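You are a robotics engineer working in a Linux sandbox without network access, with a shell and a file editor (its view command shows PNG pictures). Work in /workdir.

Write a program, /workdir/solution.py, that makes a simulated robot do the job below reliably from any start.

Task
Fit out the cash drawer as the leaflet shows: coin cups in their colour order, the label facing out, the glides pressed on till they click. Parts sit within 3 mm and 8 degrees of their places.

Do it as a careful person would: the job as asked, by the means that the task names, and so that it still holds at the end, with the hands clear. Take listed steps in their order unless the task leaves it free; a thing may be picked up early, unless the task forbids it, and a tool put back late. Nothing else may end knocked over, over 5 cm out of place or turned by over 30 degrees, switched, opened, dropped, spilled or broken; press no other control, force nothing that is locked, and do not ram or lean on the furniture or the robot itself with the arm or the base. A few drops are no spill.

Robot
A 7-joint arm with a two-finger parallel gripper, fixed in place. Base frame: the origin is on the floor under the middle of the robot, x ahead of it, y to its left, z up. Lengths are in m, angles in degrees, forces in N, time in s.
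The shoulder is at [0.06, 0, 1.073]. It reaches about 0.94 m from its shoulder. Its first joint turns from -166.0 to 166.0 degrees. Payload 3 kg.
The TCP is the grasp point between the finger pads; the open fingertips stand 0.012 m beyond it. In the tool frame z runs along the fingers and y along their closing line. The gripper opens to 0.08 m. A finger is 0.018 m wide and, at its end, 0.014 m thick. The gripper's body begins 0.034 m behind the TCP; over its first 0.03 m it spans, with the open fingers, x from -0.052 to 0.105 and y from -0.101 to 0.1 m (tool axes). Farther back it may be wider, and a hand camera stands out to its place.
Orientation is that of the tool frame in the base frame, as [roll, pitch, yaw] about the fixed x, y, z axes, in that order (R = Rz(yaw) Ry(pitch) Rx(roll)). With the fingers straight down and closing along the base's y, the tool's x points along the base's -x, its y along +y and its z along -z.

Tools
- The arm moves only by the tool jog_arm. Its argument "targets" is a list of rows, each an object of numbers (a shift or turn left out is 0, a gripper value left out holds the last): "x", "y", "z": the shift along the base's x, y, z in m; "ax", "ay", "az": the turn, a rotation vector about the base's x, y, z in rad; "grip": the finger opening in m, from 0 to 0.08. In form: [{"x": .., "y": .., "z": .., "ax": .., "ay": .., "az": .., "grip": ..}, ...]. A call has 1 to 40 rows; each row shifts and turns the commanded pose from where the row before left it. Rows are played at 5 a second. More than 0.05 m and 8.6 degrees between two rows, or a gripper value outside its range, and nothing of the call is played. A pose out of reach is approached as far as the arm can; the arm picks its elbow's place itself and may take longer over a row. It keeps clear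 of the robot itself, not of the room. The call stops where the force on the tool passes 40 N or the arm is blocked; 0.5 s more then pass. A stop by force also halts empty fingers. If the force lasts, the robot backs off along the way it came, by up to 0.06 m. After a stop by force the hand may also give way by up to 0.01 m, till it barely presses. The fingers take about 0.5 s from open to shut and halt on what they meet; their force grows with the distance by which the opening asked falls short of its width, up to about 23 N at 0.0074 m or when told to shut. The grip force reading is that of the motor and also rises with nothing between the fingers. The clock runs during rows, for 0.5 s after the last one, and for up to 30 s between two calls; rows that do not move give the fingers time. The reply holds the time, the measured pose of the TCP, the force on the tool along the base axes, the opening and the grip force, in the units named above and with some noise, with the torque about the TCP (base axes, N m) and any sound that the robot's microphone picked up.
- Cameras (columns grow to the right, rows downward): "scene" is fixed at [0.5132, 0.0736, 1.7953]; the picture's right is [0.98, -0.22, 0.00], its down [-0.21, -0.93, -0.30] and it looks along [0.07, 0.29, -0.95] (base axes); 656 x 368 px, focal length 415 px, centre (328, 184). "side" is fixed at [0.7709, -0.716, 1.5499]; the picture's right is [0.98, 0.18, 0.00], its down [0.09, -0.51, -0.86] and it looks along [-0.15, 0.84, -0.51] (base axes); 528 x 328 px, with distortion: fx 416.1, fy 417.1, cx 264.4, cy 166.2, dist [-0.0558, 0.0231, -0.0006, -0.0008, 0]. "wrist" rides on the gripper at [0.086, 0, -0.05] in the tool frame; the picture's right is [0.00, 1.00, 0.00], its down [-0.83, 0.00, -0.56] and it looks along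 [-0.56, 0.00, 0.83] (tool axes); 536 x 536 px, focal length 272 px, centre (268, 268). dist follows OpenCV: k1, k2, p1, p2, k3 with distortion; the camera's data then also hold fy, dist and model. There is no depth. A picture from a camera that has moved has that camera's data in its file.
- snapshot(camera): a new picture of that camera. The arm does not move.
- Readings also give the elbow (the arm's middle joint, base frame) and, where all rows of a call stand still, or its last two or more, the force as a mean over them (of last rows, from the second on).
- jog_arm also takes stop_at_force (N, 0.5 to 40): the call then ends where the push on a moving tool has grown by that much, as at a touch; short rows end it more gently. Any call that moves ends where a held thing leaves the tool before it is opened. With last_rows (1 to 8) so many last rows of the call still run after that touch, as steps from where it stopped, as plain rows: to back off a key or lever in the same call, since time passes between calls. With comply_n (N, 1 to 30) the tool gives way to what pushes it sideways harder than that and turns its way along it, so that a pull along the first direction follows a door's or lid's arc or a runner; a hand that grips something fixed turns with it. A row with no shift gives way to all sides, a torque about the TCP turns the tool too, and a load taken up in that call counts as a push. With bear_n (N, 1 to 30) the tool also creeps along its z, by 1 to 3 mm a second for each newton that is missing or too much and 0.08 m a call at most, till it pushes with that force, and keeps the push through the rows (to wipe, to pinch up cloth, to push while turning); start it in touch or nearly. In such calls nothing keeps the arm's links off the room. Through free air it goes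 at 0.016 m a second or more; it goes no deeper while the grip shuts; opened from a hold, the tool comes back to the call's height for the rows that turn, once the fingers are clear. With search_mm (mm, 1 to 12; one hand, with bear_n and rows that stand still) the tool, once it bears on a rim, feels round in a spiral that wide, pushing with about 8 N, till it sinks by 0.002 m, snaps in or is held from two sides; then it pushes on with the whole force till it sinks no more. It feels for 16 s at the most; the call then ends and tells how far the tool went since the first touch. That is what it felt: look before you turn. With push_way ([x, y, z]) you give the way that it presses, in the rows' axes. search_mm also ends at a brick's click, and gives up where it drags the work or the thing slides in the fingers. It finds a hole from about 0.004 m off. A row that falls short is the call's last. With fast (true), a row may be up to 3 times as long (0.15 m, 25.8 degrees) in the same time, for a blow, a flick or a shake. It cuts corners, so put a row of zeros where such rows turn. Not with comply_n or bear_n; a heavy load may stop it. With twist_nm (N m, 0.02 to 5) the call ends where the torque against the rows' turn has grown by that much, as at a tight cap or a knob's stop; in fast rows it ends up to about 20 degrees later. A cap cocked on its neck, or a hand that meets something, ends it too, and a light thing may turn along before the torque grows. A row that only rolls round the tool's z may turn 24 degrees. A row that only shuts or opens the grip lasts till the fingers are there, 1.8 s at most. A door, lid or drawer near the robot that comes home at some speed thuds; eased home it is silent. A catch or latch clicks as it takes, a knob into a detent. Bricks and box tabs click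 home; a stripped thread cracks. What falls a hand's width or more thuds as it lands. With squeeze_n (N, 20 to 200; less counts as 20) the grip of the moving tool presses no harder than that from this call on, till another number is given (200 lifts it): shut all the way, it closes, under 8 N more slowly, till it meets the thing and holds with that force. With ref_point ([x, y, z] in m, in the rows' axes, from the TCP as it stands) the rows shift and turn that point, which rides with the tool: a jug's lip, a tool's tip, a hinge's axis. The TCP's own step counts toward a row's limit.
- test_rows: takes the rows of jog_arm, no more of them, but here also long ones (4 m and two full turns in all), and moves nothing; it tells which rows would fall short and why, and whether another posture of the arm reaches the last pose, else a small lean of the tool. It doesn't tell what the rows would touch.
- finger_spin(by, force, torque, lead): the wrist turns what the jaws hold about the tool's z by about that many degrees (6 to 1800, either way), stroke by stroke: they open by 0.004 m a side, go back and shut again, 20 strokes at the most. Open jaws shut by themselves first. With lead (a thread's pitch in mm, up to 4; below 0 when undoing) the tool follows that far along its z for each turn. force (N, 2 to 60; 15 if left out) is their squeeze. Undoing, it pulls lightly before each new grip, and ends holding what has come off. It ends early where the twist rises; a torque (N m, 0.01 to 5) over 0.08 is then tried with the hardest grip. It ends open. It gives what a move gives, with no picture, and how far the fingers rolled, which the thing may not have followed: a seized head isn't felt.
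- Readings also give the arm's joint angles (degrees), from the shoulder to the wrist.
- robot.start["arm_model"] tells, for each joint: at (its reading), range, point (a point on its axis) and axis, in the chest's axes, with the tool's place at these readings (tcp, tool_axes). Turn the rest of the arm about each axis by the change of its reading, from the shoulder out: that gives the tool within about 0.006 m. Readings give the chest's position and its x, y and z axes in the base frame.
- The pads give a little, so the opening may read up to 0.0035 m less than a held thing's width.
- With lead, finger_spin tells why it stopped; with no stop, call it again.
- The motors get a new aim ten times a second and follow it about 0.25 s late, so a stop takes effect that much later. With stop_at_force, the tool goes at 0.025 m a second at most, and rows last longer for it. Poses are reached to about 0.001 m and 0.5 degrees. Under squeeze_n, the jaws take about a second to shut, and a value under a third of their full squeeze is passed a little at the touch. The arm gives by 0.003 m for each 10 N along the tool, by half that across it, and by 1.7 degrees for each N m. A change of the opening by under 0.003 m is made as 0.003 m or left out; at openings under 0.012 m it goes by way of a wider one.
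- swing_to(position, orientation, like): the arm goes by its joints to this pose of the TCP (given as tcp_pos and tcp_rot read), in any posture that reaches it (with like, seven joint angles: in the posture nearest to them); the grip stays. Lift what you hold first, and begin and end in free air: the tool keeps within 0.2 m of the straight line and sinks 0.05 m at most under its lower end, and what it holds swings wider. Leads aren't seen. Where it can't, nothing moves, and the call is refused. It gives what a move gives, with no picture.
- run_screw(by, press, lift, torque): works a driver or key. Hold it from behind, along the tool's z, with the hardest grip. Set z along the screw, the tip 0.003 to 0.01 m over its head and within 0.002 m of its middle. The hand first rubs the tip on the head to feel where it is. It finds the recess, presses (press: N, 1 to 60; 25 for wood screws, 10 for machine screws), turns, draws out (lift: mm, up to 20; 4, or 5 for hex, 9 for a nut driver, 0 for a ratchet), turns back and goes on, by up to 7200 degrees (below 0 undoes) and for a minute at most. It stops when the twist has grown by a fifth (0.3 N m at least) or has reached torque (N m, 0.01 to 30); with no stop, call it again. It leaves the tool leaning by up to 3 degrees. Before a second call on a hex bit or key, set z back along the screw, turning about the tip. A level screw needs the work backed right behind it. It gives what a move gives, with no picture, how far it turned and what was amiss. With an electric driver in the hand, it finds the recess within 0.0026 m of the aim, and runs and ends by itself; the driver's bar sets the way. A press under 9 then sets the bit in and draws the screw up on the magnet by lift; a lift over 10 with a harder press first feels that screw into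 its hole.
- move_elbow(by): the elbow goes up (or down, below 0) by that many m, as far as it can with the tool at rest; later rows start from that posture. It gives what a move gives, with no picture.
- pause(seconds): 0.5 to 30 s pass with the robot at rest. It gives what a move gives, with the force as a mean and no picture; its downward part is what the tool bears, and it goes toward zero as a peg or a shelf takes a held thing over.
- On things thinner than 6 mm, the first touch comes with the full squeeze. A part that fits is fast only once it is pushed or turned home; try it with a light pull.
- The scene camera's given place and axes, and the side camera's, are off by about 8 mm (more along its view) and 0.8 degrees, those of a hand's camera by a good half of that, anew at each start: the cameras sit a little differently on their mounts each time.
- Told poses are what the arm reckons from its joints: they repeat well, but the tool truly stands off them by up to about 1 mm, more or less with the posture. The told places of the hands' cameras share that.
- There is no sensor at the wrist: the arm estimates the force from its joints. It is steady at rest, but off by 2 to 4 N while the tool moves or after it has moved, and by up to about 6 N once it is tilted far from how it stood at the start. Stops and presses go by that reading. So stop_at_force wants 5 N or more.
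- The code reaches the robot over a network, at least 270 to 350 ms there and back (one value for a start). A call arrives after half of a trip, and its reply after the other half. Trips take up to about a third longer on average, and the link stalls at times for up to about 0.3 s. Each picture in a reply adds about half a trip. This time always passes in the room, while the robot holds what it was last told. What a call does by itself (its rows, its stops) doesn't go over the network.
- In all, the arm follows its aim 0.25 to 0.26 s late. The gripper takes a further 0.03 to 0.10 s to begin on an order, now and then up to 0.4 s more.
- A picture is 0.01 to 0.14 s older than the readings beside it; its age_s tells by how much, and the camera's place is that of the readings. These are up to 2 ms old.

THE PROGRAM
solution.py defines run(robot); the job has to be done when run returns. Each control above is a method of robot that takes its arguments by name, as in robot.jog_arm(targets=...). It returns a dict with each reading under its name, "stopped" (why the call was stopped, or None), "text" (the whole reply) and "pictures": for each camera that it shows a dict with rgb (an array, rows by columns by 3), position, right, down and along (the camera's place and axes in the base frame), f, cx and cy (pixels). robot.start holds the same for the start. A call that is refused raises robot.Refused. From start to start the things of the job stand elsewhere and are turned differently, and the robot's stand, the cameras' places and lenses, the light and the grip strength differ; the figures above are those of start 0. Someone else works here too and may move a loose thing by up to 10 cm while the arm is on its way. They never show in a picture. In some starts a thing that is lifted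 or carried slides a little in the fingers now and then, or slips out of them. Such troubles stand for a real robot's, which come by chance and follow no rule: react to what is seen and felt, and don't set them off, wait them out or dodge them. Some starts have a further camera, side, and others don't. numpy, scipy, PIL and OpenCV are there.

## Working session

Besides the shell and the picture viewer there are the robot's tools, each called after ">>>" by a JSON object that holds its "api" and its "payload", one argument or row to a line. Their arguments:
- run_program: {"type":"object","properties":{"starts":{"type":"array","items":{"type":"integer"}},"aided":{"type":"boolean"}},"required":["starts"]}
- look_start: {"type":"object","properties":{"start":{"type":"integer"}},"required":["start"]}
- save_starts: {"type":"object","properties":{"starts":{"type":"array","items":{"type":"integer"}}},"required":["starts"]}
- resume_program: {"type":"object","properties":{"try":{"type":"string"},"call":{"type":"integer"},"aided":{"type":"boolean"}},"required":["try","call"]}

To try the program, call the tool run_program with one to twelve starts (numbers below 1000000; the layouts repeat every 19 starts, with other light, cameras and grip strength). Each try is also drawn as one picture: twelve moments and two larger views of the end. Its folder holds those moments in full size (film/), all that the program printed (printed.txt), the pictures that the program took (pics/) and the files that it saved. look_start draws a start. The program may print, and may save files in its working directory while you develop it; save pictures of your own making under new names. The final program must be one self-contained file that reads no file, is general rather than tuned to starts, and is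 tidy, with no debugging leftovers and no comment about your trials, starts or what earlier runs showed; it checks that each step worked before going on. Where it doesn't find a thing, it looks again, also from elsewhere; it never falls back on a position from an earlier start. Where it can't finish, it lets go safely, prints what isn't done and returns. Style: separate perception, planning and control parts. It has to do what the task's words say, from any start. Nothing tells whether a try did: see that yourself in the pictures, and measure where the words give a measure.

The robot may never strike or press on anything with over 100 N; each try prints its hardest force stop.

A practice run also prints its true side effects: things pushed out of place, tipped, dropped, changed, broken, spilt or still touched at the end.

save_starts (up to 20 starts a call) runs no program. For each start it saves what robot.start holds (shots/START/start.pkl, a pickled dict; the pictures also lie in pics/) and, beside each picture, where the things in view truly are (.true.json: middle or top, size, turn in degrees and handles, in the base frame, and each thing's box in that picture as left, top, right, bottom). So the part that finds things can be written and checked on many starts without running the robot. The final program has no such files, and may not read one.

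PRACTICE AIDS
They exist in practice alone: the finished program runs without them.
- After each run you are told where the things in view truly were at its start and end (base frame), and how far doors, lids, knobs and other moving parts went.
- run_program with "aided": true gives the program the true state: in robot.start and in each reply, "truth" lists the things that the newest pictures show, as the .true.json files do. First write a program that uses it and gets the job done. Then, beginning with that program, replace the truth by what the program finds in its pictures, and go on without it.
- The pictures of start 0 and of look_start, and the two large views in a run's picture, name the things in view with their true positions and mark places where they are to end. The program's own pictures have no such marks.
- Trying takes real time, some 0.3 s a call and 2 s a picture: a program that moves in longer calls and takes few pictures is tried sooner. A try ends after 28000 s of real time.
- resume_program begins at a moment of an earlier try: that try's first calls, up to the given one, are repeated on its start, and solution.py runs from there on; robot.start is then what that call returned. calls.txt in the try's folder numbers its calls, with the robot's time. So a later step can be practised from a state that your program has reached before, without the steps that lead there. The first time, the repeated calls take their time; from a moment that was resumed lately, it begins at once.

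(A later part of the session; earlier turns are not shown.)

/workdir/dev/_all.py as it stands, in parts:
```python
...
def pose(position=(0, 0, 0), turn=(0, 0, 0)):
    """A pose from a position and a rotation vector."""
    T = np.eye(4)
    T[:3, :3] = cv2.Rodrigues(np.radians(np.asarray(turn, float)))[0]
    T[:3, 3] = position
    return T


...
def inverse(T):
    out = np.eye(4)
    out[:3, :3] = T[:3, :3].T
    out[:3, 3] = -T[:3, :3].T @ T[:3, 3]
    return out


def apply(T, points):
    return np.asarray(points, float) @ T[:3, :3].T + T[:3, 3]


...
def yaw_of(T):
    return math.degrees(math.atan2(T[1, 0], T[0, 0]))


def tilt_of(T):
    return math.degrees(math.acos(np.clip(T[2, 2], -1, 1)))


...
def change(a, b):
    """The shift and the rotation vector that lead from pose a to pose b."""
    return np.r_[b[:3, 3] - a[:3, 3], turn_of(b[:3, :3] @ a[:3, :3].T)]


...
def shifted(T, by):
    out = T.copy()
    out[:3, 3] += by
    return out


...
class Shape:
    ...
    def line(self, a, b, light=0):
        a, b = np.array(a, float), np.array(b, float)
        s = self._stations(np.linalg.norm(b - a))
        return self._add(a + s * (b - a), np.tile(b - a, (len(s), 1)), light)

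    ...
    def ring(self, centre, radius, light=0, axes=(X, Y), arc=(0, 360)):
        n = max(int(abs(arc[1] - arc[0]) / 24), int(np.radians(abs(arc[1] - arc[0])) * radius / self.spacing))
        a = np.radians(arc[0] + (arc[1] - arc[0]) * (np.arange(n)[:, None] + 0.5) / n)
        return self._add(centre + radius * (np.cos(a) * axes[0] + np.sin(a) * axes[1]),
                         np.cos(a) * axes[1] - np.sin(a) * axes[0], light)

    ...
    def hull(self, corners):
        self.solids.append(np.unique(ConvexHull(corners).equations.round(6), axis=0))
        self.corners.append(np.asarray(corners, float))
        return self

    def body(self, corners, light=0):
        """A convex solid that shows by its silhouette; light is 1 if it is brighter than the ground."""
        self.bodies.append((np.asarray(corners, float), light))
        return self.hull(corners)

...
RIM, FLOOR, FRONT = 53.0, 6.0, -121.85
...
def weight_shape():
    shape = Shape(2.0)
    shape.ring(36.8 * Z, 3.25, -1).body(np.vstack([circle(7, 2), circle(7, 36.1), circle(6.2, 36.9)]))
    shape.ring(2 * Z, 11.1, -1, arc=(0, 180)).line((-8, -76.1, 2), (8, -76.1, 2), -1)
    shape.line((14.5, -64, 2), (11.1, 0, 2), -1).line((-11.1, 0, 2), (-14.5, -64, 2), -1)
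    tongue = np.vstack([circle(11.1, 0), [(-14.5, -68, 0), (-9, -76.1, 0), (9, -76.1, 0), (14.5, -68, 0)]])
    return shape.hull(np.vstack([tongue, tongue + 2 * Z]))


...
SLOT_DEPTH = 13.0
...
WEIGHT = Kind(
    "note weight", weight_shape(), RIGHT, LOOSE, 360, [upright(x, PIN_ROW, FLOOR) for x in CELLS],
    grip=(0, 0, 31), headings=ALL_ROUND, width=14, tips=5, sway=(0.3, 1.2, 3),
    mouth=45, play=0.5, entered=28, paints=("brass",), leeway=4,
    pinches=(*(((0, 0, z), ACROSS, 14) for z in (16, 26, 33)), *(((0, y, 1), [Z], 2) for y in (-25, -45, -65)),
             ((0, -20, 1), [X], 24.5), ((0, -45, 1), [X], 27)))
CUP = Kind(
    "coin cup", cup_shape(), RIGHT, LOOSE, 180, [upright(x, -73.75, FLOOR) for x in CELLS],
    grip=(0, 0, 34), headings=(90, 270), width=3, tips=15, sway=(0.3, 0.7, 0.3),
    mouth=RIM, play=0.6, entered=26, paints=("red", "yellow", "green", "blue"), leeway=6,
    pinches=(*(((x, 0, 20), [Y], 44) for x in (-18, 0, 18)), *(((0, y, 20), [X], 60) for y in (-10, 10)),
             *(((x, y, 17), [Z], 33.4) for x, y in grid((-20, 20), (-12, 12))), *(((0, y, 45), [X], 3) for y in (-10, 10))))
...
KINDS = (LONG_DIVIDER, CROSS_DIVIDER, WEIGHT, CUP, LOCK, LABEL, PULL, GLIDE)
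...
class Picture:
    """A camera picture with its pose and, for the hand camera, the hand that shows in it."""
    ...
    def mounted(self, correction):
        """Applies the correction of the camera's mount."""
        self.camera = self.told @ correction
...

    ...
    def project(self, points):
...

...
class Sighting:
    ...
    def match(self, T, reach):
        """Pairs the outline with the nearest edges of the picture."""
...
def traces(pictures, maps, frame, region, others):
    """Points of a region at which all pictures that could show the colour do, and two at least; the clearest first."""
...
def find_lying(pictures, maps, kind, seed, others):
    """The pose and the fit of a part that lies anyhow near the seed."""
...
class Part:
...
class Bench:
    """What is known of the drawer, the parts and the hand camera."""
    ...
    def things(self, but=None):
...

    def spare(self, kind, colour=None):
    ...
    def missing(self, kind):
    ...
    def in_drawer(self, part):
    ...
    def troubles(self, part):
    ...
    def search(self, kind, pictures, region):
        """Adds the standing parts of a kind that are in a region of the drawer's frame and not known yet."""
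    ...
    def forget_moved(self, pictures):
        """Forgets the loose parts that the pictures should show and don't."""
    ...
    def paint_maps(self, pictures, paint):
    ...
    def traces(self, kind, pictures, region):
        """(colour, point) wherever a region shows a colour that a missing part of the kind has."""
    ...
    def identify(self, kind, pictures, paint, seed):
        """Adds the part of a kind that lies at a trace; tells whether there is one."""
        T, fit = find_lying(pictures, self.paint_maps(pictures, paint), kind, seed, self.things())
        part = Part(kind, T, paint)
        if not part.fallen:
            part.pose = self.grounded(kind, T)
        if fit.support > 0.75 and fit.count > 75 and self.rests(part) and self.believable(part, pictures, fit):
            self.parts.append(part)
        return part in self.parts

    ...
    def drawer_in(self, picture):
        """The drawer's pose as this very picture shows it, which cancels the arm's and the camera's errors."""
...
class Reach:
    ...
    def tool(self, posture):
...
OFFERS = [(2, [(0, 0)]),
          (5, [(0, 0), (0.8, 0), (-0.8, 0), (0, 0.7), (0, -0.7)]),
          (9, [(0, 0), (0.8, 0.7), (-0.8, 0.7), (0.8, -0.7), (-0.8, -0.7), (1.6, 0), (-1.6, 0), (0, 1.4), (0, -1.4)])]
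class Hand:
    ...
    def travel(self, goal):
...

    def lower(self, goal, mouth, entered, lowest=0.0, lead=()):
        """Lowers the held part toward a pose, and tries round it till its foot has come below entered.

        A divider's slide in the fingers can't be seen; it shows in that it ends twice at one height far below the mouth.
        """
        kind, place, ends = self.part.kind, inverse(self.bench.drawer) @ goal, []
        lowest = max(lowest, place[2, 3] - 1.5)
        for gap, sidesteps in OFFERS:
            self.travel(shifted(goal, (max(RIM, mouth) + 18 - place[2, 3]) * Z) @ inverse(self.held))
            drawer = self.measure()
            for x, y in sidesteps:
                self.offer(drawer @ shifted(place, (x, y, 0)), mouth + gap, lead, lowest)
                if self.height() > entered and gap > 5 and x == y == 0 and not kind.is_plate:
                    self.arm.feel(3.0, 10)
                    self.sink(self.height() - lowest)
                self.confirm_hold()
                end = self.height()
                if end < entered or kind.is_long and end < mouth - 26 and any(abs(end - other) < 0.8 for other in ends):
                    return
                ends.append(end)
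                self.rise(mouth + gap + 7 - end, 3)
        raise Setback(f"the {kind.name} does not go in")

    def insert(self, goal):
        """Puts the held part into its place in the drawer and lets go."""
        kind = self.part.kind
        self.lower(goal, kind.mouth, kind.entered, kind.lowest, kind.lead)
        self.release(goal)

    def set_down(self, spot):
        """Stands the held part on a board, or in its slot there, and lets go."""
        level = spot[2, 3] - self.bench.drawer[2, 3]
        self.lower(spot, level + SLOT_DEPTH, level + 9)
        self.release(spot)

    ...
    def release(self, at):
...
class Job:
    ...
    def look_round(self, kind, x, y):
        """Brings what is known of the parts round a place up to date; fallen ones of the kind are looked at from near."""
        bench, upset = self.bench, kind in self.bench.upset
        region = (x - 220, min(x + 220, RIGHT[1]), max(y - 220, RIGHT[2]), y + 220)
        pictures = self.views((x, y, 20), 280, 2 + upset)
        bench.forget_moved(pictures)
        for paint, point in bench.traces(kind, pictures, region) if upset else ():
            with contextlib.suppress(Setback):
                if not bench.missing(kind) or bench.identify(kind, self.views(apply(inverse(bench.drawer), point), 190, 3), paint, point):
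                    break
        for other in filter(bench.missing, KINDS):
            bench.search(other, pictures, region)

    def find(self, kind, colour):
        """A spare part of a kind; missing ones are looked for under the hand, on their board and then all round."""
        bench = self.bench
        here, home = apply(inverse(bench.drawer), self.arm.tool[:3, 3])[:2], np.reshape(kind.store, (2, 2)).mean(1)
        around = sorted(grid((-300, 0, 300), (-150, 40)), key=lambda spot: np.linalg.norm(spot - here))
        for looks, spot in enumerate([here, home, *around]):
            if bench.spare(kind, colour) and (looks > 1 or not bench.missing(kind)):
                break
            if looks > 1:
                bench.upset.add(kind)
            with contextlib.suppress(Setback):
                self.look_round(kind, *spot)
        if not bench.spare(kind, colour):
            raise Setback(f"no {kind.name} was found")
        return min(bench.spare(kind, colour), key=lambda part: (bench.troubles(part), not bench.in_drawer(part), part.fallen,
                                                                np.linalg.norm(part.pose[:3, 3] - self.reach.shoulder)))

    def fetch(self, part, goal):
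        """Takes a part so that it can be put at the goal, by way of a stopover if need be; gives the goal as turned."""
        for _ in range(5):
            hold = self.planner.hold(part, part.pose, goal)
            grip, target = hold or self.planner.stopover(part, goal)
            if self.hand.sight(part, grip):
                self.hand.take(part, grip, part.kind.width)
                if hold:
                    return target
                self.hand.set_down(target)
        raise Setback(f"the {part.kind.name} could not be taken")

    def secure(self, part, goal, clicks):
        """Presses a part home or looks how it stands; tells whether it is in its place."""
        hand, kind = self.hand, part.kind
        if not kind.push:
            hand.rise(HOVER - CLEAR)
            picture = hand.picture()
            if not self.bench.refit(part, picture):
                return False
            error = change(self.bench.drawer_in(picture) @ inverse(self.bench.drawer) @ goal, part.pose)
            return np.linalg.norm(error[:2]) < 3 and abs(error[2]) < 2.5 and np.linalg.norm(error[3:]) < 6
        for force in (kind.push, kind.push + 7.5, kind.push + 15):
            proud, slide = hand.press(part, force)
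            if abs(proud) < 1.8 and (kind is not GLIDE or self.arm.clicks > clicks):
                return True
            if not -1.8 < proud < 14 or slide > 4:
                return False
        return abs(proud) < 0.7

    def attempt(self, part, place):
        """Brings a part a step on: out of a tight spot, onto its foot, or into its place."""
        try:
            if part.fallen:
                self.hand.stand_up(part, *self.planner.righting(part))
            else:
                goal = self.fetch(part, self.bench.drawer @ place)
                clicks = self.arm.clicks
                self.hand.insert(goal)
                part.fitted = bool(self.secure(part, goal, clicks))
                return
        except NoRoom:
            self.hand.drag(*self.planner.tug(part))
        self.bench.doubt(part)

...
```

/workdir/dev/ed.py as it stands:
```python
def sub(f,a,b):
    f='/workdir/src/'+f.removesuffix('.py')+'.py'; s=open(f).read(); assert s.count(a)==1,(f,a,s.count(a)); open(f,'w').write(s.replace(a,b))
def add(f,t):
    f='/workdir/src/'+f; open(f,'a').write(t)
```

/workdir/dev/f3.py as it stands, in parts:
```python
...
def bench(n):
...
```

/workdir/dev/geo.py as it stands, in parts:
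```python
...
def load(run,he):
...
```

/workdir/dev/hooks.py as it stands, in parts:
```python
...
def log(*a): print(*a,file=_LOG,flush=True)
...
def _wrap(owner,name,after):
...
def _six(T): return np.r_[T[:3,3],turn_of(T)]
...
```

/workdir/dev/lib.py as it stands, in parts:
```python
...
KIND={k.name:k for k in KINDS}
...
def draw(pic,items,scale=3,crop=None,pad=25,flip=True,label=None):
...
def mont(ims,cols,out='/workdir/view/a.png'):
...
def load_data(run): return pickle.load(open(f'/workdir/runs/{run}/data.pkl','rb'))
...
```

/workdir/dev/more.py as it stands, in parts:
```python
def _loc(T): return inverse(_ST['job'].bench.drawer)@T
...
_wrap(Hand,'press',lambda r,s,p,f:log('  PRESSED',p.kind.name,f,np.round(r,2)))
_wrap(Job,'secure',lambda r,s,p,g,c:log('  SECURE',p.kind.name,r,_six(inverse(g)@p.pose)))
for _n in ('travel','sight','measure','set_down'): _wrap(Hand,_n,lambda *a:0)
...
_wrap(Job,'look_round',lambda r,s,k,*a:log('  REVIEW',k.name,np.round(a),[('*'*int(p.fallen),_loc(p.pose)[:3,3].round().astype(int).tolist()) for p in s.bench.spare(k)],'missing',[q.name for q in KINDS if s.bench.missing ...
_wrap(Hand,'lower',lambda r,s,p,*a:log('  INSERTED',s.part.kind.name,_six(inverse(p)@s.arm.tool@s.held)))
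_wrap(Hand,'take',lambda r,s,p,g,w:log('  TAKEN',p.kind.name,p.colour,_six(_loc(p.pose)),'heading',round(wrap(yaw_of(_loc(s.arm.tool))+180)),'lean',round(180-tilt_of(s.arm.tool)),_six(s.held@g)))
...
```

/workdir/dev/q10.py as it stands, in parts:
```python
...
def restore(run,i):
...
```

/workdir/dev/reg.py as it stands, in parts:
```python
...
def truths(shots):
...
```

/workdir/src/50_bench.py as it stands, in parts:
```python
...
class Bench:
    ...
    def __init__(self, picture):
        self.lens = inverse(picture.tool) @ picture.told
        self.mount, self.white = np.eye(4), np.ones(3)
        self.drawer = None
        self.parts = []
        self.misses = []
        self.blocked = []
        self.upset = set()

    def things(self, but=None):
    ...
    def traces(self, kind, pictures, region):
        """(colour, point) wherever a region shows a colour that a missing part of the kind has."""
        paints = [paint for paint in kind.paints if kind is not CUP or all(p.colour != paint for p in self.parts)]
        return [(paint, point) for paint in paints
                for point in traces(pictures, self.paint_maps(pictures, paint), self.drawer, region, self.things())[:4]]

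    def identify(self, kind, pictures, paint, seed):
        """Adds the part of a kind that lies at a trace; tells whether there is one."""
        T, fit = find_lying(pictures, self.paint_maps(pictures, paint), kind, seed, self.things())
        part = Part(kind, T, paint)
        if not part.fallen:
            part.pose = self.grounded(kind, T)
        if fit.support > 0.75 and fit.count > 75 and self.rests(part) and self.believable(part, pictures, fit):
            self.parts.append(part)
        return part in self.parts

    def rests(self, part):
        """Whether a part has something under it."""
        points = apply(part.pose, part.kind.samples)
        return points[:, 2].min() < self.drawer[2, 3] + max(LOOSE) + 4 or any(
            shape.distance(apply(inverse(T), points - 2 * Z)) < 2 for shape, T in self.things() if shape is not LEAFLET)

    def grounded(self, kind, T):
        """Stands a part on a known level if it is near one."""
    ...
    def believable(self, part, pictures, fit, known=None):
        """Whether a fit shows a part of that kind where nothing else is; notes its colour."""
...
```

```bash
cd /workdir/dev && python - <<'P'
from ed import *
sub('75_hand','''    def lower(self, goal, mouth, entered, lowest=0.0, lead=()):
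        """Lowers the held part toward a pose, and tries round it till its foot has come below entered.
''','''    def lower(self, place, mouth, entered, lowest=0.0, lead=()):
        """Lowers the held part toward a place in the drawer's frame, and tries round it till its foot is below entered.
''')
sub('75_hand','''        kind, place, ends = self.part.kind, inverse(self.bench.drawer) @ goal, []
        lowest = max(lowest, place[2, 3] - 1.5)
        for gap, sidesteps in OFFERS:
            self.travel(shifted(goal, (max(RIM, mouth) + 18 - place[2, 3]) * Z) @ inverse(self.held))
''','''        kind, lowest, ends = self.part.kind, max(lowest, place[2, 3] - 1.5), []
        for gap, sidesteps in OFFERS:
            self.travel(self.bench.drawer @ shifted(place, (max(RIM, mouth) + 18 - place[2, 3]) * Z) @ inverse(self.held))
''')
sub('75_hand','''    def insert(self, goal):
        """Puts the held part into its place in the drawer and lets go."""
        kind = self.part.kind
        self.lower(goal, kind.mouth, kind.entered, kind.lowest, kind.lead)
        self.release(goal)
''','''    def insert(self, place):
        """Puts the held part into its place in the drawer and lets go."""
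        kind = self.part.kind
        self.lower(place, kind.mouth, kind.entered, kind.lowest, kind.lead)
        self.release(self.bench.drawer @ place)
''')
sub('75_hand','''        level = spot[2, 3] - self.bench.drawer[2, 3]
        self.lower(spot, level + SLOT_DEPTH, level + 9)
''','''        place = inverse(self.bench.drawer) @ spot
        self.lower(place, place[2, 3] + SLOT_DEPTH, place[2, 3] + 9)
''')
sub('80_job','''    def secure(self, part, goal, clicks):''','''    def secure(self, part, place, clicks):''')
sub('80_job','''change(self.bench.drawer_in(picture) @ inverse(self.bench.drawer) @ goal, part.pose)''','''change(self.bench.drawer_in(picture) @ place, part.pose)''')
sub('80_job','''                goal = self.fetch(part, self.bench.drawer @ place)
                clicks = self.arm.clicks
                self.hand.insert(goal)
                part.fitted = bool(self.secure(part, goal, clicks))
''','''                place, clicks = self.fetch(part, place), self.arm.clicks
                self.hand.insert(place)
                part.fitted = bool(self.secure(part, place, clicks))
''')
sub('80_job','''    def fetch(self, part, goal):
        """Takes a part so that it can be put at the goal, by way of a stopover if need be; gives the goal as turned."""
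        for _ in range(5):
''','''    def fetch(self, part, place):
        """Takes a part so that it can be put in the place, by way of a stopover if need be; gives the place as turned."""
        for _ in range(5):
            goal = self.bench.drawer @ place
''')
sub('80_job','''                    return target
''','''                    return inverse(self.bench.drawer) @ target
''')
s=open('more.py').read()
s=s.replace("_six(inverse(g)@p.pose)))","_six(inverse(g)@_loc(p.pose))))").replace("_six(inverse(p)@s.arm.tool@s.held)","_six(inverse(p)@_loc(s.arm.tool@s.held))")
s+="_wrap(Bench,'track_drawer',lambda r,s,*a:log('  TRACK',r,s.drawer[:3,3],round(yaw_of(s.drawer),2)))\n"
open('more.py','w').write(s)
P
grep -n "DROPPED\|TUG\|REVIEW\|TAKEN\|LYING\|SETBACK in\|RESULT" ../runs/026_start8/log.txt | sed 's/  */ /g' | cut -c1-170 | sed -n 8,42p
```

```text
161:RESULT ok cross divider False 23
172: TAKEN note weight brass [ 303.02 -148.02 12.55 0. -0. 67.88] heading 158 lean 0 [-0.25 0. -0.17 -0. -0.1 0. ]
175: DROPPED note weight [-108. 84. 102.] row 28 of 28
176: SETBACK in lower injected
192: LYING note weight pics 26 [-92. 65. 25.] tilt 0 0.89 378 est-true [-0.19 0.83 0.03] tilt 0
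193: REVIEW note weight [-108. 82.] [('', [299, -92, 12]), ('', [325, 6, 12]), ('', [297, -43, 12]), ('', [-92, 65, 6])] missing []
194: SETBACK in fetch the note weight can't be gripped where it is
195: TUG note weight [-92. 65. 55.] [-7. -7. 0.]
217: LYING note weight pics 32 [-97. 60. 26.] tilt 0 0.89 405 est-true [0.32 1.38 0.35] tilt 0
218: REVIEW note weight [-99. 57.] [('', [299, -92, 12]), ('', [325, 6, 12]), ('', [297, -43, 12]), ('', [-97, 60, 6])] missing []
229: TAKEN note weight brass [298.93 -92.41 12.74 -0. -0. 85.19] heading 175 lean 0 [ 0.15 0. 0.04 -0. -0. 0. ]
307: SETBACK in lower the note weight does not go in
336: LYING note weight pics 43 [255. -9. 6.] tilt 50 0.78 62 est-true [-77.34 -28.49 -46.51] tilt 0
343: LYING note weight pics 46 [302. -92. 32.] tilt 0 0.97 448 est-true [0.07 0.58 0.21] tilt 0
344: REVIEW note weight [297. -93.] [('', [325, 6, 12]), ('', [297, -43, 12]), ('', [-97, 60, 6]), ('', [302, -92, 12])] missing []
355: TAKEN note weight brass [296.79 -42.64 12.4 0. -0. 86.6 ] heading 176 lean 0 [-0.03 0. 0.68 0. 0. 0. ]
443: SETBACK in lower the note weight does not go in
470: LYING note weight pics 57 [255. -3. 5.] tilt 52 0.64 56 est-true [-78.77 -25.18 -47.42] tilt 0
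477: LYING note weight pics 60 [251. -67. 14.] tilt 63 0.6 70 est-true [-81.44 7.81 -40.94] tilt 0
484: LYING note weight pics 63 [302. -42. 32.] tilt 0 0.96 447 est-true [-0.04 1.04 0.34] tilt 0
485: REVIEW note weight [297. -43.] [('', [325, 6, 12]), ('', [-97, 60, 6]), ('', [302, -92, 12]), ('', [302, -42, 12])] missing []
496: TAKEN note weight brass [ 325.05 6.58 12.22 0. 0. -163.2 ] heading 107 lean 20 [-0.18 0. 0.52 0. 0.2 0. ]
576: SETBACK in lower the note weight does not go in
604: LYING note weight pics 74 [250. -73. 9.] tilt 88 0.56 86 est-true [-96.51 21.57 -51.07] tilt 0
611: LYING note weight pics 77 [325. 10. 31.] tilt 0 0.95 434 est-true [0.2 0.38 0.12] tilt 0
612: REVIEW note weight [325. 7.] [('', [-97, 60, 6]), ('', [302, -92, 12]), ('', [302, -42, 12]), ('', [325, 10, 12])] missing []
613: SETBACK in fetch the note weight can't be gripped where it is
614: TUG note weight [-97. 60. 55.] [-7. -7. 0.]
636: LYING note weight pics 83 [-103. 54. 25.] tilt 0 0.92 417 est-true [ 0.19 1.85 -0.03] tilt 0
637: REVIEW note weight [-104. 53.] [('', [302, -92, 12]), ('', [302, -42, 12]), ('', [325, 10, 12]), ('', [-103, 54, 6])] missing []
648: TAKEN note weight brass [-103.1 53.79 6.6 -0. 0. -15.01] heading 75 lean 4 [ 0.2 0. -0.34 0. 0.1 -0. ]
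664:RESULT ok note weight True 493
674: TAKEN note weight brass [302. -91.98 12.38 0. -0. 83.58] heading 174 lean 0 [-0.32 0. 0.1 -0. -0.2 -0. ]
677: DROPPED note weight [167. -22. 119.] row 11 of 24
678: SETBACK in lower injected
```

```bash
cd /workdir/dev && python - <<'P'
from ed import *
sub('80_job','''        return min(bench.spare(kind, colour), key=lambda part: (bench.troubles(part), not bench.in_drawer(part), part.fallen,
                                                                np.linalg.norm(part.pose[:3, 3] - self.reach.shoulder)))
''','''        return min(bench.spare(kind, colour), key=lambda part: (bench.troubles(part) - 2.5 * bench.in_drawer(part), part.fallen,
                                                                np.linalg.norm(part.pose[:3, 3] - self.reach.shoulder)))
''')
P
cat > q12.py <<'P'
# collect all LYING cases whose seed is near a true part of that kind
from q10 import *
import re
out=[]
for run in sys.argv[1:]:
    R=load_data(run); seen=[]
    for l in open(f'/workdir/runs/{run}/log.txt'):
        m=re.match(r'  LYING (.*?) pics (\d+) .* tilt (\d+) ([\d.]+) (\d+) ',l)
        if not m: continue
        name,i=m.group(1),int(m.group(2)); seed=R['shots'][i]['seed']
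        L=[t for t in truths(R['shots'][i:i+3]) if name.split()[-1] in t['name']]
        t=min(L,key=lambda t:np.linalg.norm(1000*np.array(t['centre'])-seed),default=None)
        real=t is not None and np.linalg.norm(1000*np.array(t['centre'])-seed)<(45 if 'weight' in name else 30)
        if any(n==name and np.linalg.norm(s-seed)<6 for n,s in seen): continue
        seen.append((name,seed))
        if name=='glide' or name=='coin cup': continue
        _,P,b,_=restore(run,i)
        out.append(dict(run=run,i=i,name=name,seed=seed,truth=t if real else None,shots=[{k:v for k,v in d.items() if k!='truth'} for d in R['shots'][i:i+3]],mount=R['mount'],drawer=b.drawer,white=b.white,parts=[(p.kind.name,p.pose,p.colour) for p in b.parts],old=(int(m.group(3)),float(m.group(4)),int(m.group(5)))))
        print(run,i,name,out[-1]['old'],real and t['tilt'],flush=True)
pickle.dump(out,open('/workdir/dev/lying.pkl','wb'))
P
timeout 560 python q12.py 025_start1 025_start7 026_start2 026_start3 026_start8 026_start13 | awk '{printf "%s | ", $0} END{print ""}' | sed 's/note weight/W/g; s/_start/:/g' | cut -c1-6000
```

```text
025:1 26 W (89, 0.52, 87) False | 025:1 29 W (0, 0.96, 447) 0 | 025:1 39 W (0, 0.97, 452) 0 | 025:1 49 W (96, 0.56, 104) False | 025:1 55 W (60, 0.8, 49) False | 025:1 58 W (120, 0.44, 69) False | 025:1 82 W (92, 0.66, 110) False | 025:1 103 W (127, 0.61, 69) False | 025:1 106 W (72, 0.53, 103) False | 025:1 206 lock (0, 0.91, 482) 0 | 025:7 26 W (0, 0.68, 208) 0 | 025:7 41 W (0, 0.96, 442) 0 | 025:7 47 W (0, 0.97, 448) 0 | 025:7 53 W (0, 0.97, 450) 0 | 025:7 62 W (161, 0.63, 81) False | 025:7 78 W (6, 0.86, 391) 5 | 025:7 84 W (0, 0.94, 437) 0 | 025:7 93 W (19, 0.57, 143) 2 | 025:7 106 W (0, 0.94, 434) 0 | 025:7 162 W (0, 0.85, 266) 2 | 025:7 192 W (48, 0.68, 69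) False | 025:7 216 W (18, 0.64, 158) 2 | 025:7 317 lock (115, 0.91, 268) 114 | 025:7 359 lock (101, 0.88, 304) 98 | 025:7 371 lock (170, 0.84, 107) False | 025:7 386 lock (103, 0.92, 330) 98 | 026:2 30 W (19, 0.93, 397) 19 | 026:2 40 W (0, 0.96, 445) 0 | 026:2 51 W (0, 0.99, 458) 0 | 026:2 61 W (0, 0.95, 437) 0 | 026:2 123 lock (0, 0.93, 489) 0 | 026:3 78 W (91, 0.64, 208) 97 | 026:3 84 W (152, 0.6, 63) False | 026:3 102 W (43, 0.64, 53) False | 026:3 105 W (20, 0.35, 154) 97 | 026:3 112 W (93, 0.65, 213) 97 | 026:3 115 W (0, 0.94, 430) 0 | 026:3 151 W (0, 0.93, 432) 0 | 026:3 172 W (92, 0.66, 111) False | 026:3 175 W (38, 0.51, 200) 2 | 026:3 208 W (93, 0.63, 205) 97 | 026:3 211 W (151, 0.5, 86) False | 026:3 217 W (0, 0.38, 172) 97 | 026:3 285 lock (0, 0.88, 465) 0 | 026:3 330 lock (93, 0.9, 450) 90 | 026:3 342 lock (93, 0.9, 368) 90 | 026:8 26 W (0, 0.89, 378) 0 | 026:8 32 W (0, 0.89, 405) 0 | 026:8 43 W (50, 0.78, 62) False | 026:8 46 W (0, 0.97, 448) 0 | 026:8 60 W (63, 0.6, 70) False | 026:8 63 W (0, 0.96, 447) 0 | 026:8 77 W (0, 0.95, 434) 0 | 026:8 83 W (0, 0.92, 417) 0 | 026:8 93 W (94, 0.57, 215) False | 026:8 96 W (77, 0.57, 225) False | 026:8 99 W (83, 0.55, 204) False | 026:8 102 W (87, 0.54, 223) False | 026:8 108 W (116, 0.53, 113) False | 026:8 111 W (15, 0.81, 357) 14 | 026:8 120 W (0, 0.91, 415) 0 | 026:8 133 W (0, 0.97, 451) 0 | 026:8 147 W (0, 0.94, 428) 0 | 026:8 205 lock (89, 0.97, 372) 90 | 026:8 217 lock (156, 0.74, 156) 90 | 026:8 223 lock (127, 0.61, 181) False | 026:8 235 lock (135, 0.76, 189) 90 | 026:8 241 lock (94, 0.93, 373) 90 | 026:13 26 W (103, 0.54, 81) False | 026:13 29 W (0, 0.95, 432) 0 | 026:13 44 W (95, 0.45, 96) False | 026:13 47 W (0, 0.94, 434) 0 | 026:13 57 W (110, 0.67, 191) 97 | 026:13 63 W (74, 0.55, 91) False | 026:13 66 W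 (135, 0.49, 65) False | 026:13 72 W (99, 0.42, 79) False | 026:13 78 W (123, 0.55, 76) False | 026:13 92 W (0, 0.95, 440) 0 | 026:13 101 W (76, 0.43, 52) False | 026:13 107 W (158, 0.55, 82) False | 026:13 114 W (156, 0.62, 94) False | 026:13 117 W (0, 0.94, 434) 0 | 026:13 126 W (124, 0.46, 86) 0 | 026:13 129 W (11, 0.39, 155) False | 026:13 257 W (86, 0.56, 189) 97 | 026:13 263 W (0, 0.66, 212) 0 | 026:13 287 W (118, 0.57, 68) False | 026:13 305 W (128, 0.4, 82) False | 026:13 383 W (97, 0.56, 164) 97 | 026:13 473 W (94, 0.57, 130) False | 026:13 617 W (59, 0.58, 209) 97 | 026:13 620 W (45, 0.43, 159) 0 | 026:13 623 W (0, 0.88, 401) 0 | 026:13 1096 lock (98, 0.6, 270) False | 026:13 1099 lock (108, 0.66, 236) False | 026:13 1102 lock (168, 0.65, 127) False | 026:13 1105 lock (173, 0.67, 162) 90 | 026:13 1117 lock (164, 0.69, 161) False | 026:13 1120 lock (90, 0.83, 341) 90 | 026:13 1132 lock (106, 0.62, 264) False | 026:13 1144 lock (87, 0.58, 164) False | 026:13 1147 lock (100, 0.45, 184) False | 026:13 1162 lock (90, 0.86, 354) 90 | 026:13 1171 lock (90, 0.85, 358) 90 | 026:13 1177 lock (135, 0.63, 219) False | 026:13 1180 lock (90, 0.81, 339) 90 | 026:13 1189 lock (90, 0.85, 352) 90 | 026:13 1195 lock (102, 0.63, 262) False | 026:13 1198 lock (90, 0.85, 351) 90 | 026:13 1207 lock (104, 0.69, 240) False | 026:13 1216 lock (139, 0.62, 214) False | 026:13 1219 lock (84, 0.74, 352) 90 | 026:13 1222 lock (107, 0.72, 256) False | 
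```

```bash
cd /workdir/dev && cat > q13.py <<'P'
from reg import *
import time
C=pickle.load(open('/workdir/dev/lying.pkl','rb'))
def setup(c):
    P=[Picture(d,d['tool'],d['opening']).mounted(c['mount']) for d in c['shots']]
    b=Bench(P[0]); b.drawer,b.white,b.mount=c['drawer'],c['white'],c['mount']; b.parts=[Part(KIND[n],T,col) for n,T,col in c['parts']]
    return P,b,KIND[c['name']]
def go(c,show=False):
    P,b,k=setup(c); t0=time.time()
    T,fit=find_lying(P,b.paint_maps(P,'brass'),k,c['seed'],b.things()); cc=k.corners
    err=c['truth'] and round(np.linalg.norm(apply(T,(cc.min(0)+cc.max(0))/2)-1000*np.array(c['truth']['centre'])),1)
    s=f"{c['run'][:3]}:{c['run'][9:]}:{c['i']} {c['name'][:4]} old {c['old']} new {tilt_of(T):.0f} {fit.support:.2f} {fit.count} true {c['truth'] and c['truth']['tilt']} err {err} {time.time()-t0:.0f}s"
    return s,[draw(p,[(k.shape,T,b.things())],260,pad=22,label=c['i']) for p in P] if show else None
def pick(names): return [c for c in C if f"{c['run'][9:]}:{c['i']}" in names]
if __name__=='__main__':
    ims=[]
    for c in pick(sys.argv[1:]):
        s,im=go(c,True); print(s,flush=True); ims+=im
    mont(ims,6)
P
python q13.py 3:78 3:105 3:217 13:57 13:257 13:383 8:93 8:102
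```

```text
026:3:78 note old (91, 0.64, 208) new 91 0.64 208 true 97 err 5.1 14s
026:3:105 note old (20, 0.35, 154) new 20 0.35 154 true 97 err 34.5 15s
026:3:217 note old (0, 0.38, 172) new 0 0.38 172 true 97 err 55.7 15s
026:8:93 note old (94, 0.57, 215) new 94 0.57 215 true None err None 14s
026:8:102 note old (87, 0.54, 223) new 87 0.54 223 true None err None 14s
026:13:57 note old (110, 0.67, 191) new 110 0.67 191 true 97 err 6.6 14s
026:13:257 note old (86, 0.56, 189) new 86 0.56 189 true 97 err 16.4 14s
026:13:383 note old (97, 0.56, 164) new 97 0.56 164 true 97 err 18.3 14s
```

View /workdir/view/a.png

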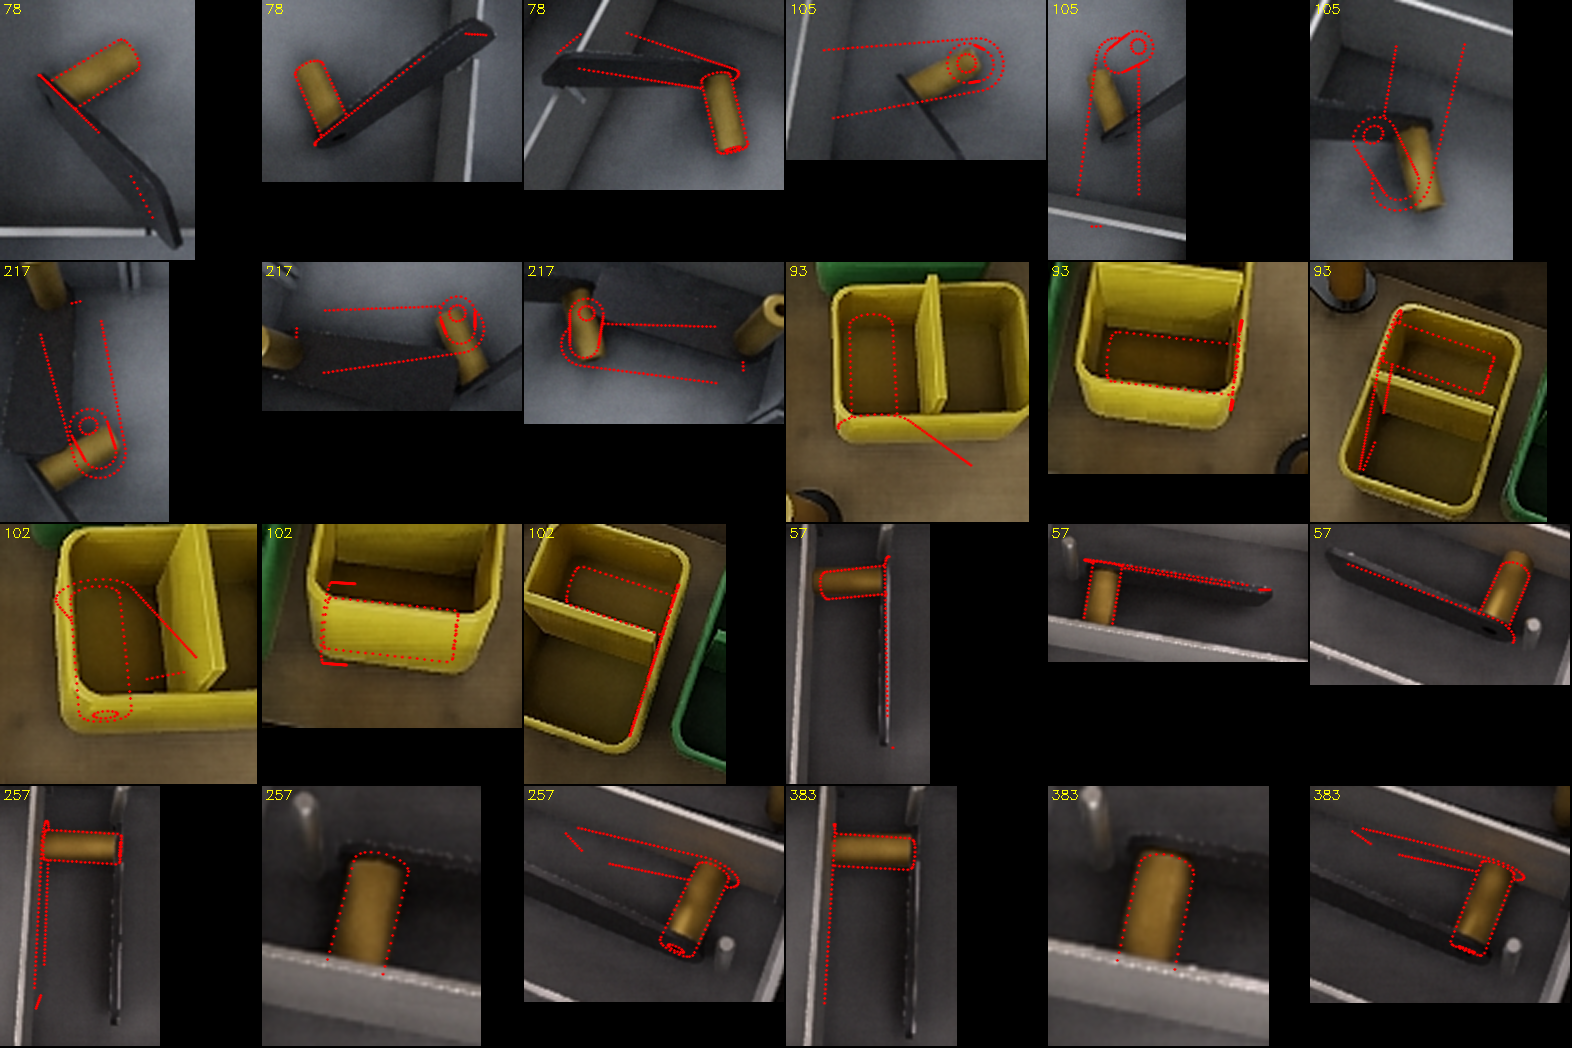

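```bash
cd /workdir/dev && python - <<'P'
from ed import *
sub('20_shapes','''    shape.ring(2 * Z, 11.1, -1, arc=(0, 180)).line((-8, -76.1, 2), (8, -76.1, 2), -1)
    shape.line((14.5, -64, 2), (11.1, 0, 2), -1).line((-11.1, 0, 2), (-14.5, -64, 2), -1)
''','')
sub('20_shapes','''    return shape.hull(np.vstack([tongue, tongue + 2 * Z]))''','''    return shape.body(np.vstack([tongue, tongue + 2 * Z]), -1)''')
P
python q13.py 3:78 3:105 3:217 13:57 13:257 13:383 & cat > q14.py <<'P'
from q13 import *
ims=[]
for c in pick(sys.argv[1:]):
    P,b,k=setup(c); M=b.paint_maps(P,'brass')
    for p,m in zip(P,M):
        u,v=p.project(c['seed']).astype(int); sl=np.s_[max(v-60,0):v+60,max(u-60,0):u+60]
        hsv=cv2.cvtColor((cv2.GaussianBlur(p.rgb,(0,0),.7)/b.white/255).astype(np.float32),cv2.COLOR_RGB2HSV)[sl]; s=hsv[hsv[...,1]>.35]
        print(c['i'],len(s),np.percentile(s,[10,50,90],axis=0).T.round(2).tolist() if len(s) else '')
        ims+=[cv2.resize(np.hstack([p.rgb[sl][...,::-1],np.dstack([(m[sl]+1)*127]*3).astype(np.uint8)]),None,fx=1.6,fy=1.6)]
mont(ims,3,'/workdir/view/b.png')
P
python q14.py 3:105 3:217 13:257 8:93; wait
```

```text
105 584 [[40.02, 41.61, 42.79], [0.47, 0.64, 0.68], [0.29, 0.45, 0.52]]
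105 451 [[39.45, 41.35, 42.31], [0.47, 0.66, 0.68], [0.34, 0.47, 0.53]]
105 646 [[38.48, 41.47, 43.48], [0.46, 0.61, 0.67], [0.25, 0.44, 0.62]]
217 735 [[39.12, 41.93, 43.21], [0.49, 0.63, 0.67], [0.25, 0.45, 0.55]]
217 588 [[38.67, 41.02, 42.24], [0.48, 0.66, 0.69], [0.27, 0.42, 0.5]]
217 742 [[37.68, 41.01, 42.76], [0.47, 0.64, 0.69], [0.15, 0.36, 0.54]]
93 14394 [[32.54, 39.35, 118.7], [0.45, 0.55, 0.88], [0.12, 0.28, 0.51]]
93 14161 [[33.85, 38.41, 117.96], [0.45, 0.57, 0.93], [0.12, 0.33, 0.6]]
93 12353 [[31.7, 37.47, 116.54], [0.43, 0.57, 0.94], [0.1, 0.23, 0.41]]
257 865 [[36.5, 40.05, 41.61], [0.51, 0.67, 0.71], [0.2, 0.37, 0.51]]
257 1215 [[26.97, 38.36, 41.18], [0.45, 0.62, 0.71], [0.12, 0.22, 0.46]]
257 1872 [[25.94, 37.2, 40.84], [0.4, 0.54, 0.73], [0.06, 0.2, 0.41]]
026:3:78 note old (91, 0.64, 208) new 98 0.84 382 true 97 err 1.3 17s
026:3:105 note old (20, 0.35, 154) new 0 0.28 130 true 97 err 27.3 15s
026:3:217 note old (0, 0.38, 172) new 22 0.43 208 true 97 err 53.1 16s
026:13:57 note old (110, 0.67, 191) new 94 0.79 332 true 97 err 2.4 14s
026:13:257 note old (86, 0.56, 189) new 95 0.70 303 true 97 err 2.3 14s
026:13:383 note old (97, 0.56, 164) new 94 0.67 298 true 97 err 5.9 15s
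```

View /workdir/view/b.png

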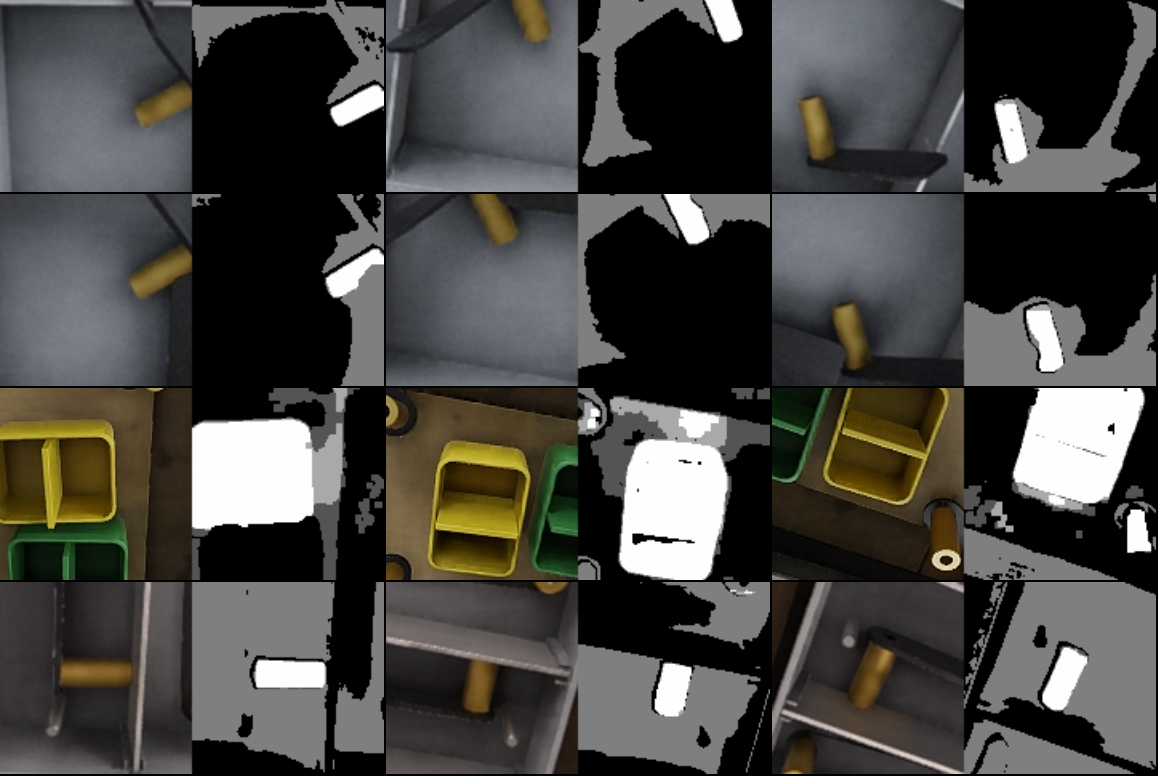

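```bash
cd /workdir/dev && python - <<'P'
from ed import *
sub('50_bench','''        T, fit = find_lying(pictures, self.paint_maps(pictures, paint), kind, seed, self.things())
        part = Part(kind, T, paint)
''','''        maps, (x, y, _) = self.paint_maps(pictures, paint), apply(inverse(self.drawer), seed)
        seeds = traces(pictures, maps, self.drawer, (x - 50, x + 50, y - 50, y + 50), self.things())
        if not seeds:
            return False
        T, fit = find_lying(pictures, maps, kind, min(seeds, key=lambda point: np.linalg.norm(point - seed)), self.things())
        part = Part(kind, T, paint)
''')
sub('80_job','''        bench.forget_moved(pictures)
''','''        bench.forget_moved(pictures)
        for other in KINDS:
            if other is not kind and bench.missing(other):
                bench.search(other, pictures, region)
''')
sub('80_job','''        for other in filter(bench.missing, KINDS):
            bench.search(other, pictures, region)
''','''        if bench.missing(kind):
            bench.search(kind, pictures, region)
''')
P
cat > q15.py <<'P'
from q13 import *
import q13
_f=find_lying; last={}
def spy(P,m,k,seed,o):
    r=_f(P,m,k,seed,o); last.update(T=r[0],fit=r[1],seed=seed); return r
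Bench.identify.__globals__['find_lying']=spy
n,m=map(int,sys.argv[1:3])
L=pick(sys.argv[3:]) if sys.argv[3:] else [c for c in C if not(c['old'][1]>.87 and c['truth'])]
for c in L[n::m]:
    P,b,k=setup(c); last.clear(); ok=b.identify(k,P,'brass',c['seed']); cc=k.corners; s='-'
    if last:
        T,fit=last['T'],last['fit']; err=c['truth'] and round(np.linalg.norm(apply(T,(cc.min(0)+cc.max(0))/2)-1000*np.array(c['truth']['centre'])),1)
        s=f"{tilt_of(T):.0f} {fit.support:.2f} {fit.count} e{err} d{np.linalg.norm(last['seed']-c['seed']):.0f}"
    print(f"{c['run'][9:]}:{c['i']} {c['name'][0]} t{c['truth'] and c['truth']['tilt']} {s} {'OK' if ok else ''}",flush=True)
P
(python q15.py 0 2 > /tmp/a0 & python q15.py 1 2 > /tmp/a1; wait) ; cat /tmp/a0 /tmp/a1 | grep -c " - $"; cat /tmp/a0 /tmp/a1 | grep -v "tNone - $" | sort -k2,3 | sed 's/None/-/g' | awk '{printf "%s | ", $0} END{print ""}'
```

```text
6
13:1105 l t90 103 0.62 254 e7.7 d5  | 13:1120 l t90 90 0.82 340 e0.9 d2 OK | 13:1162 l t90 90 0.86 355 e1.1 d2 OK | 13:1171 l t90 90 0.85 353 e1.1 d1 OK | 13:1180 l t90 90 0.82 338 e1.0 d1 OK | 13:1189 l t90 90 0.85 354 e0.8 d3 OK | 13:1198 l t90 90 0.85 352 e0.5 d2 OK | 13:1219 l t90 90 0.83 347 e0.5 d1 OK | 8:217 l t90 169 0.73 160 e18.0 d3  | 8:235 l t90 97 0.82 360 e0.9 d9 OK | 13:1096 l t- 98 0.65 232 e- d11  | 13:1099 l t- 108 0.67 237 e- d17  | 13:1102 l t- 23 0.44 215 e- d13  | 13:1117 l t- 105 0.63 268 e- d26  | 13:1132 l t- 105 0.62 267 e- d14  | 13:1144 l t- 53 0.47 227 e- d33  | 13:1177 l t- 65 0.58 276 e- d23  | 13:1195 l t- 76 0.59 276 e- d21  | 13:1207 l t- 104 0.60 214 e- d23  | 13:1216 l t- 102 0.61 259 e- d11  | 13:1222 l t- 41 0.49 263 e- d23  | 7:371 l t- 102 0.89 288 e- d51  | 8:223 l t- 92 0.86 367 e- d47 OK | 13:126 n t0 64 0.49 99 e82.7 d3  | 13:263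 n t0 0 0.65 208 e63.3 d1  | 13:620 n t0 0 0.84 291 e0.6 d2 OK | 7:26 n t0 0 0.87 386 e2.2 d2 OK | 8:111 n t14 14 0.82 389 e0.9 d2 OK | 3:175 n t2 0 0.58 182 e64.8 d2  | 7:162 n t2 20 0.59 163 e19.0 d14  | 7:216 n t2 19 0.60 135 e60.2 d6  | 7:93 n t2 31 0.50 125 e33.2 d9  | 7:78 n t5 5 0.82 405 e2.0 d5 OK | 13:257 n t97 95 0.71 317 e2.4 d7  | 13:383 n t97 93 0.68 300 e3.3 d5  | 13:57 n t97 94 0.79 335 e2.4 d4 OK | 13:617 n t97 95 0.73 311 e2.0 d8  | 3:105 n t97 98 0.79 360 e1.7 d54 OK | 3:112 n t97 98 0.79 358 e1.3 d7 OK | 3:208 n t97 98 0.78 353 e0.8 d8 OK | 3:217 n t97 98 0.74 340 e2.5 d41  | 3:78 n t97 98 0.84 382 e1.3 d1 OK | 13:101 n t- 105 0.47 88 e- d4  | 13:107 n t- 91 0.65 193 e- d29  | 13:114 n t- 105 0.36 107 e- d5  | 13:129 n t- 105 0.38 113 e- d40  | 13:26 n t- 126 0.50 112 e- d3  | 13:287 n t- 77 0.50 85 e- d6  | 13:305 n t- 35 0.40 126 e- d12  | 13:44 n t- 137 0.42 105 e- d6  | 13:473 n t- 94 0.53 141 e- d2  | 13:63 n t- 97 0.55 140 e- d4  | 13:66 n t- 96 0.71 55 e- d20  | 13:72 n t- 101 0.50 88 e- d10  | 13:78 n t- 94 0.77 72 e- d42  | 1:106 n t- 68 0.48 100 e- d21  | 1:26 n t- 84 0.56 105 e- d13  | 1:49 n t- 91 0.45 115 e- d4  | 1:58 n t- 84 0.56 121 e- d24  | 1:82 n t- 90 0.62 153 e- d5  | 3:172 n t- 92 0.63 212 e- d5  | 3:211 n t- 89 0.67 214 e- d25  | 3:84 n t- 92 0.64 219 e- d28  | 8:102 n t- 96 0.51 219 e- d9  | 8:108 n t- 92 0.51 154 e- d8  | 8:43 n t- 105 0.79 66 e- d8  | 8:60 n t- 26 0.52 102 e- d1  | 8:93 n t- 91 0.55 250 e- d11  | 8:96 n t- 84 0.52 253 e- d23  | 8:99 n t- 70 0.50 228 e- d22  | 
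```

```bash
cd /workdir/dev && grep -n "seeds\|other is not kind" ../src/50_bench.py ../src/80_job.py | cut -c1-150 && python - <<'P'
from ed import *
sub('50_bench','''        self.blocked = []
''','''        self.blocked = []
        self.mirages = []
''')
sub('50_bench','''        """(colour, point) wherever a region shows a colour that a missing part of the kind has."""
        paints = [paint for paint in kind.paints if kind is not CUP or all(p.colour != paint for p in self.parts)]
        return [(paint, point) for paint in paints
                for point in traces(pictures, self.paint_maps(pictures, paint), self.drawer, region, self.things())[:4]]
''','''        """(colour, point) wherever a region shows a colour that a missing part of the kind has; new ones first."""
        def letdowns(trace):
            return sum(other is kind and np.linalg.norm(point - trace[1]) < 20 for other, point in self.mirages)

        paints = [paint for paint in kind.paints if kind is not CUP or all(p.colour != paint for p in self.parts)]
        found = [(paint, point) for paint in paints
                 for point in traces(pictures, self.paint_maps(pictures, paint), self.drawer, region, self.things())]
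        return [trace for trace in sorted(found, key=letdowns) if letdowns(trace) < 3][:4]
''')
s=open('/workdir/src/50_bench.py').read()
a=s.index('    def identify('); b=s.index('    def rests(')
s=s[:a]+'''    def identify(self, kind, pictures, paint, trace):
        """Adds the part of a kind that lies at a trace; tells whether there is one."""
        maps, (x, y, _) = self.paint_maps(pictures, paint), apply(inverse(self.drawer), trace)
        seeds = traces(pictures, maps, self.drawer, (x - 50, x + 50, y - 50, y + 50), self.things())
        for seed in sorted(seeds, key=lambda point: np.linalg.norm(point - trace))[:1]:
            T, fit = find_lying(pictures, maps, kind, seed, self.things())
            part = Part(kind, T, paint)
            if not part.fallen:
                part.pose = self.grounded(kind, T)
            clear = fit.support > 0.75 and fit.count > 75 or kind is WEIGHT and fit.support > 0.67 and fit.count > 280
            if clear and self.rests(part) and self.believable(part, pictures, fit):
                self.parts.append(part)
                return True
        self.mirages.append((kind, trace))
        return False

'''+s[b:]
open('/workdir/src/50_bench.py','w').write(s)
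P
cd /workdir && dev/build.sh && cd dev && (python reg2.py 017_start1 017_start3 019_start7 019_start12 024_start14 024_start17 > /tmp/a0 & python reg2.py 017_start5 017_start11 019_start9 019_start15 024_start26 024_start32 > /tmp/a1; wait; cat /tmp/a0 /tmp/a1)
```

```text
../src/50_bench.py:102:        seeds = traces(pictures, maps, self.drawer, (x - 50, x + 50, y - 50, y + 50), self.things())
../src/50_bench.py:103:        if not seeds:
../src/50_bench.py:105:        T, fit = find_lying(pictures, maps, kind, min(seeds, key=lambda point: np.linalg.norm(point - seed)), self.things())
../src/80_job.py:80:            if other is not kind and bench.missing(other):
2058 lines
017_start1 []  21 []
017_start3 []  21 []
019_start7 []  0 []
019_start12 []  23 []
024_start14 []  17 []
024_start17 []  18 []
017_start5 []  21 []
017_start11 []  23 []
019_start9 []  22 []
019_start15 []  20 []
024_start26 []  17 []
024_start32 []  17 []
```

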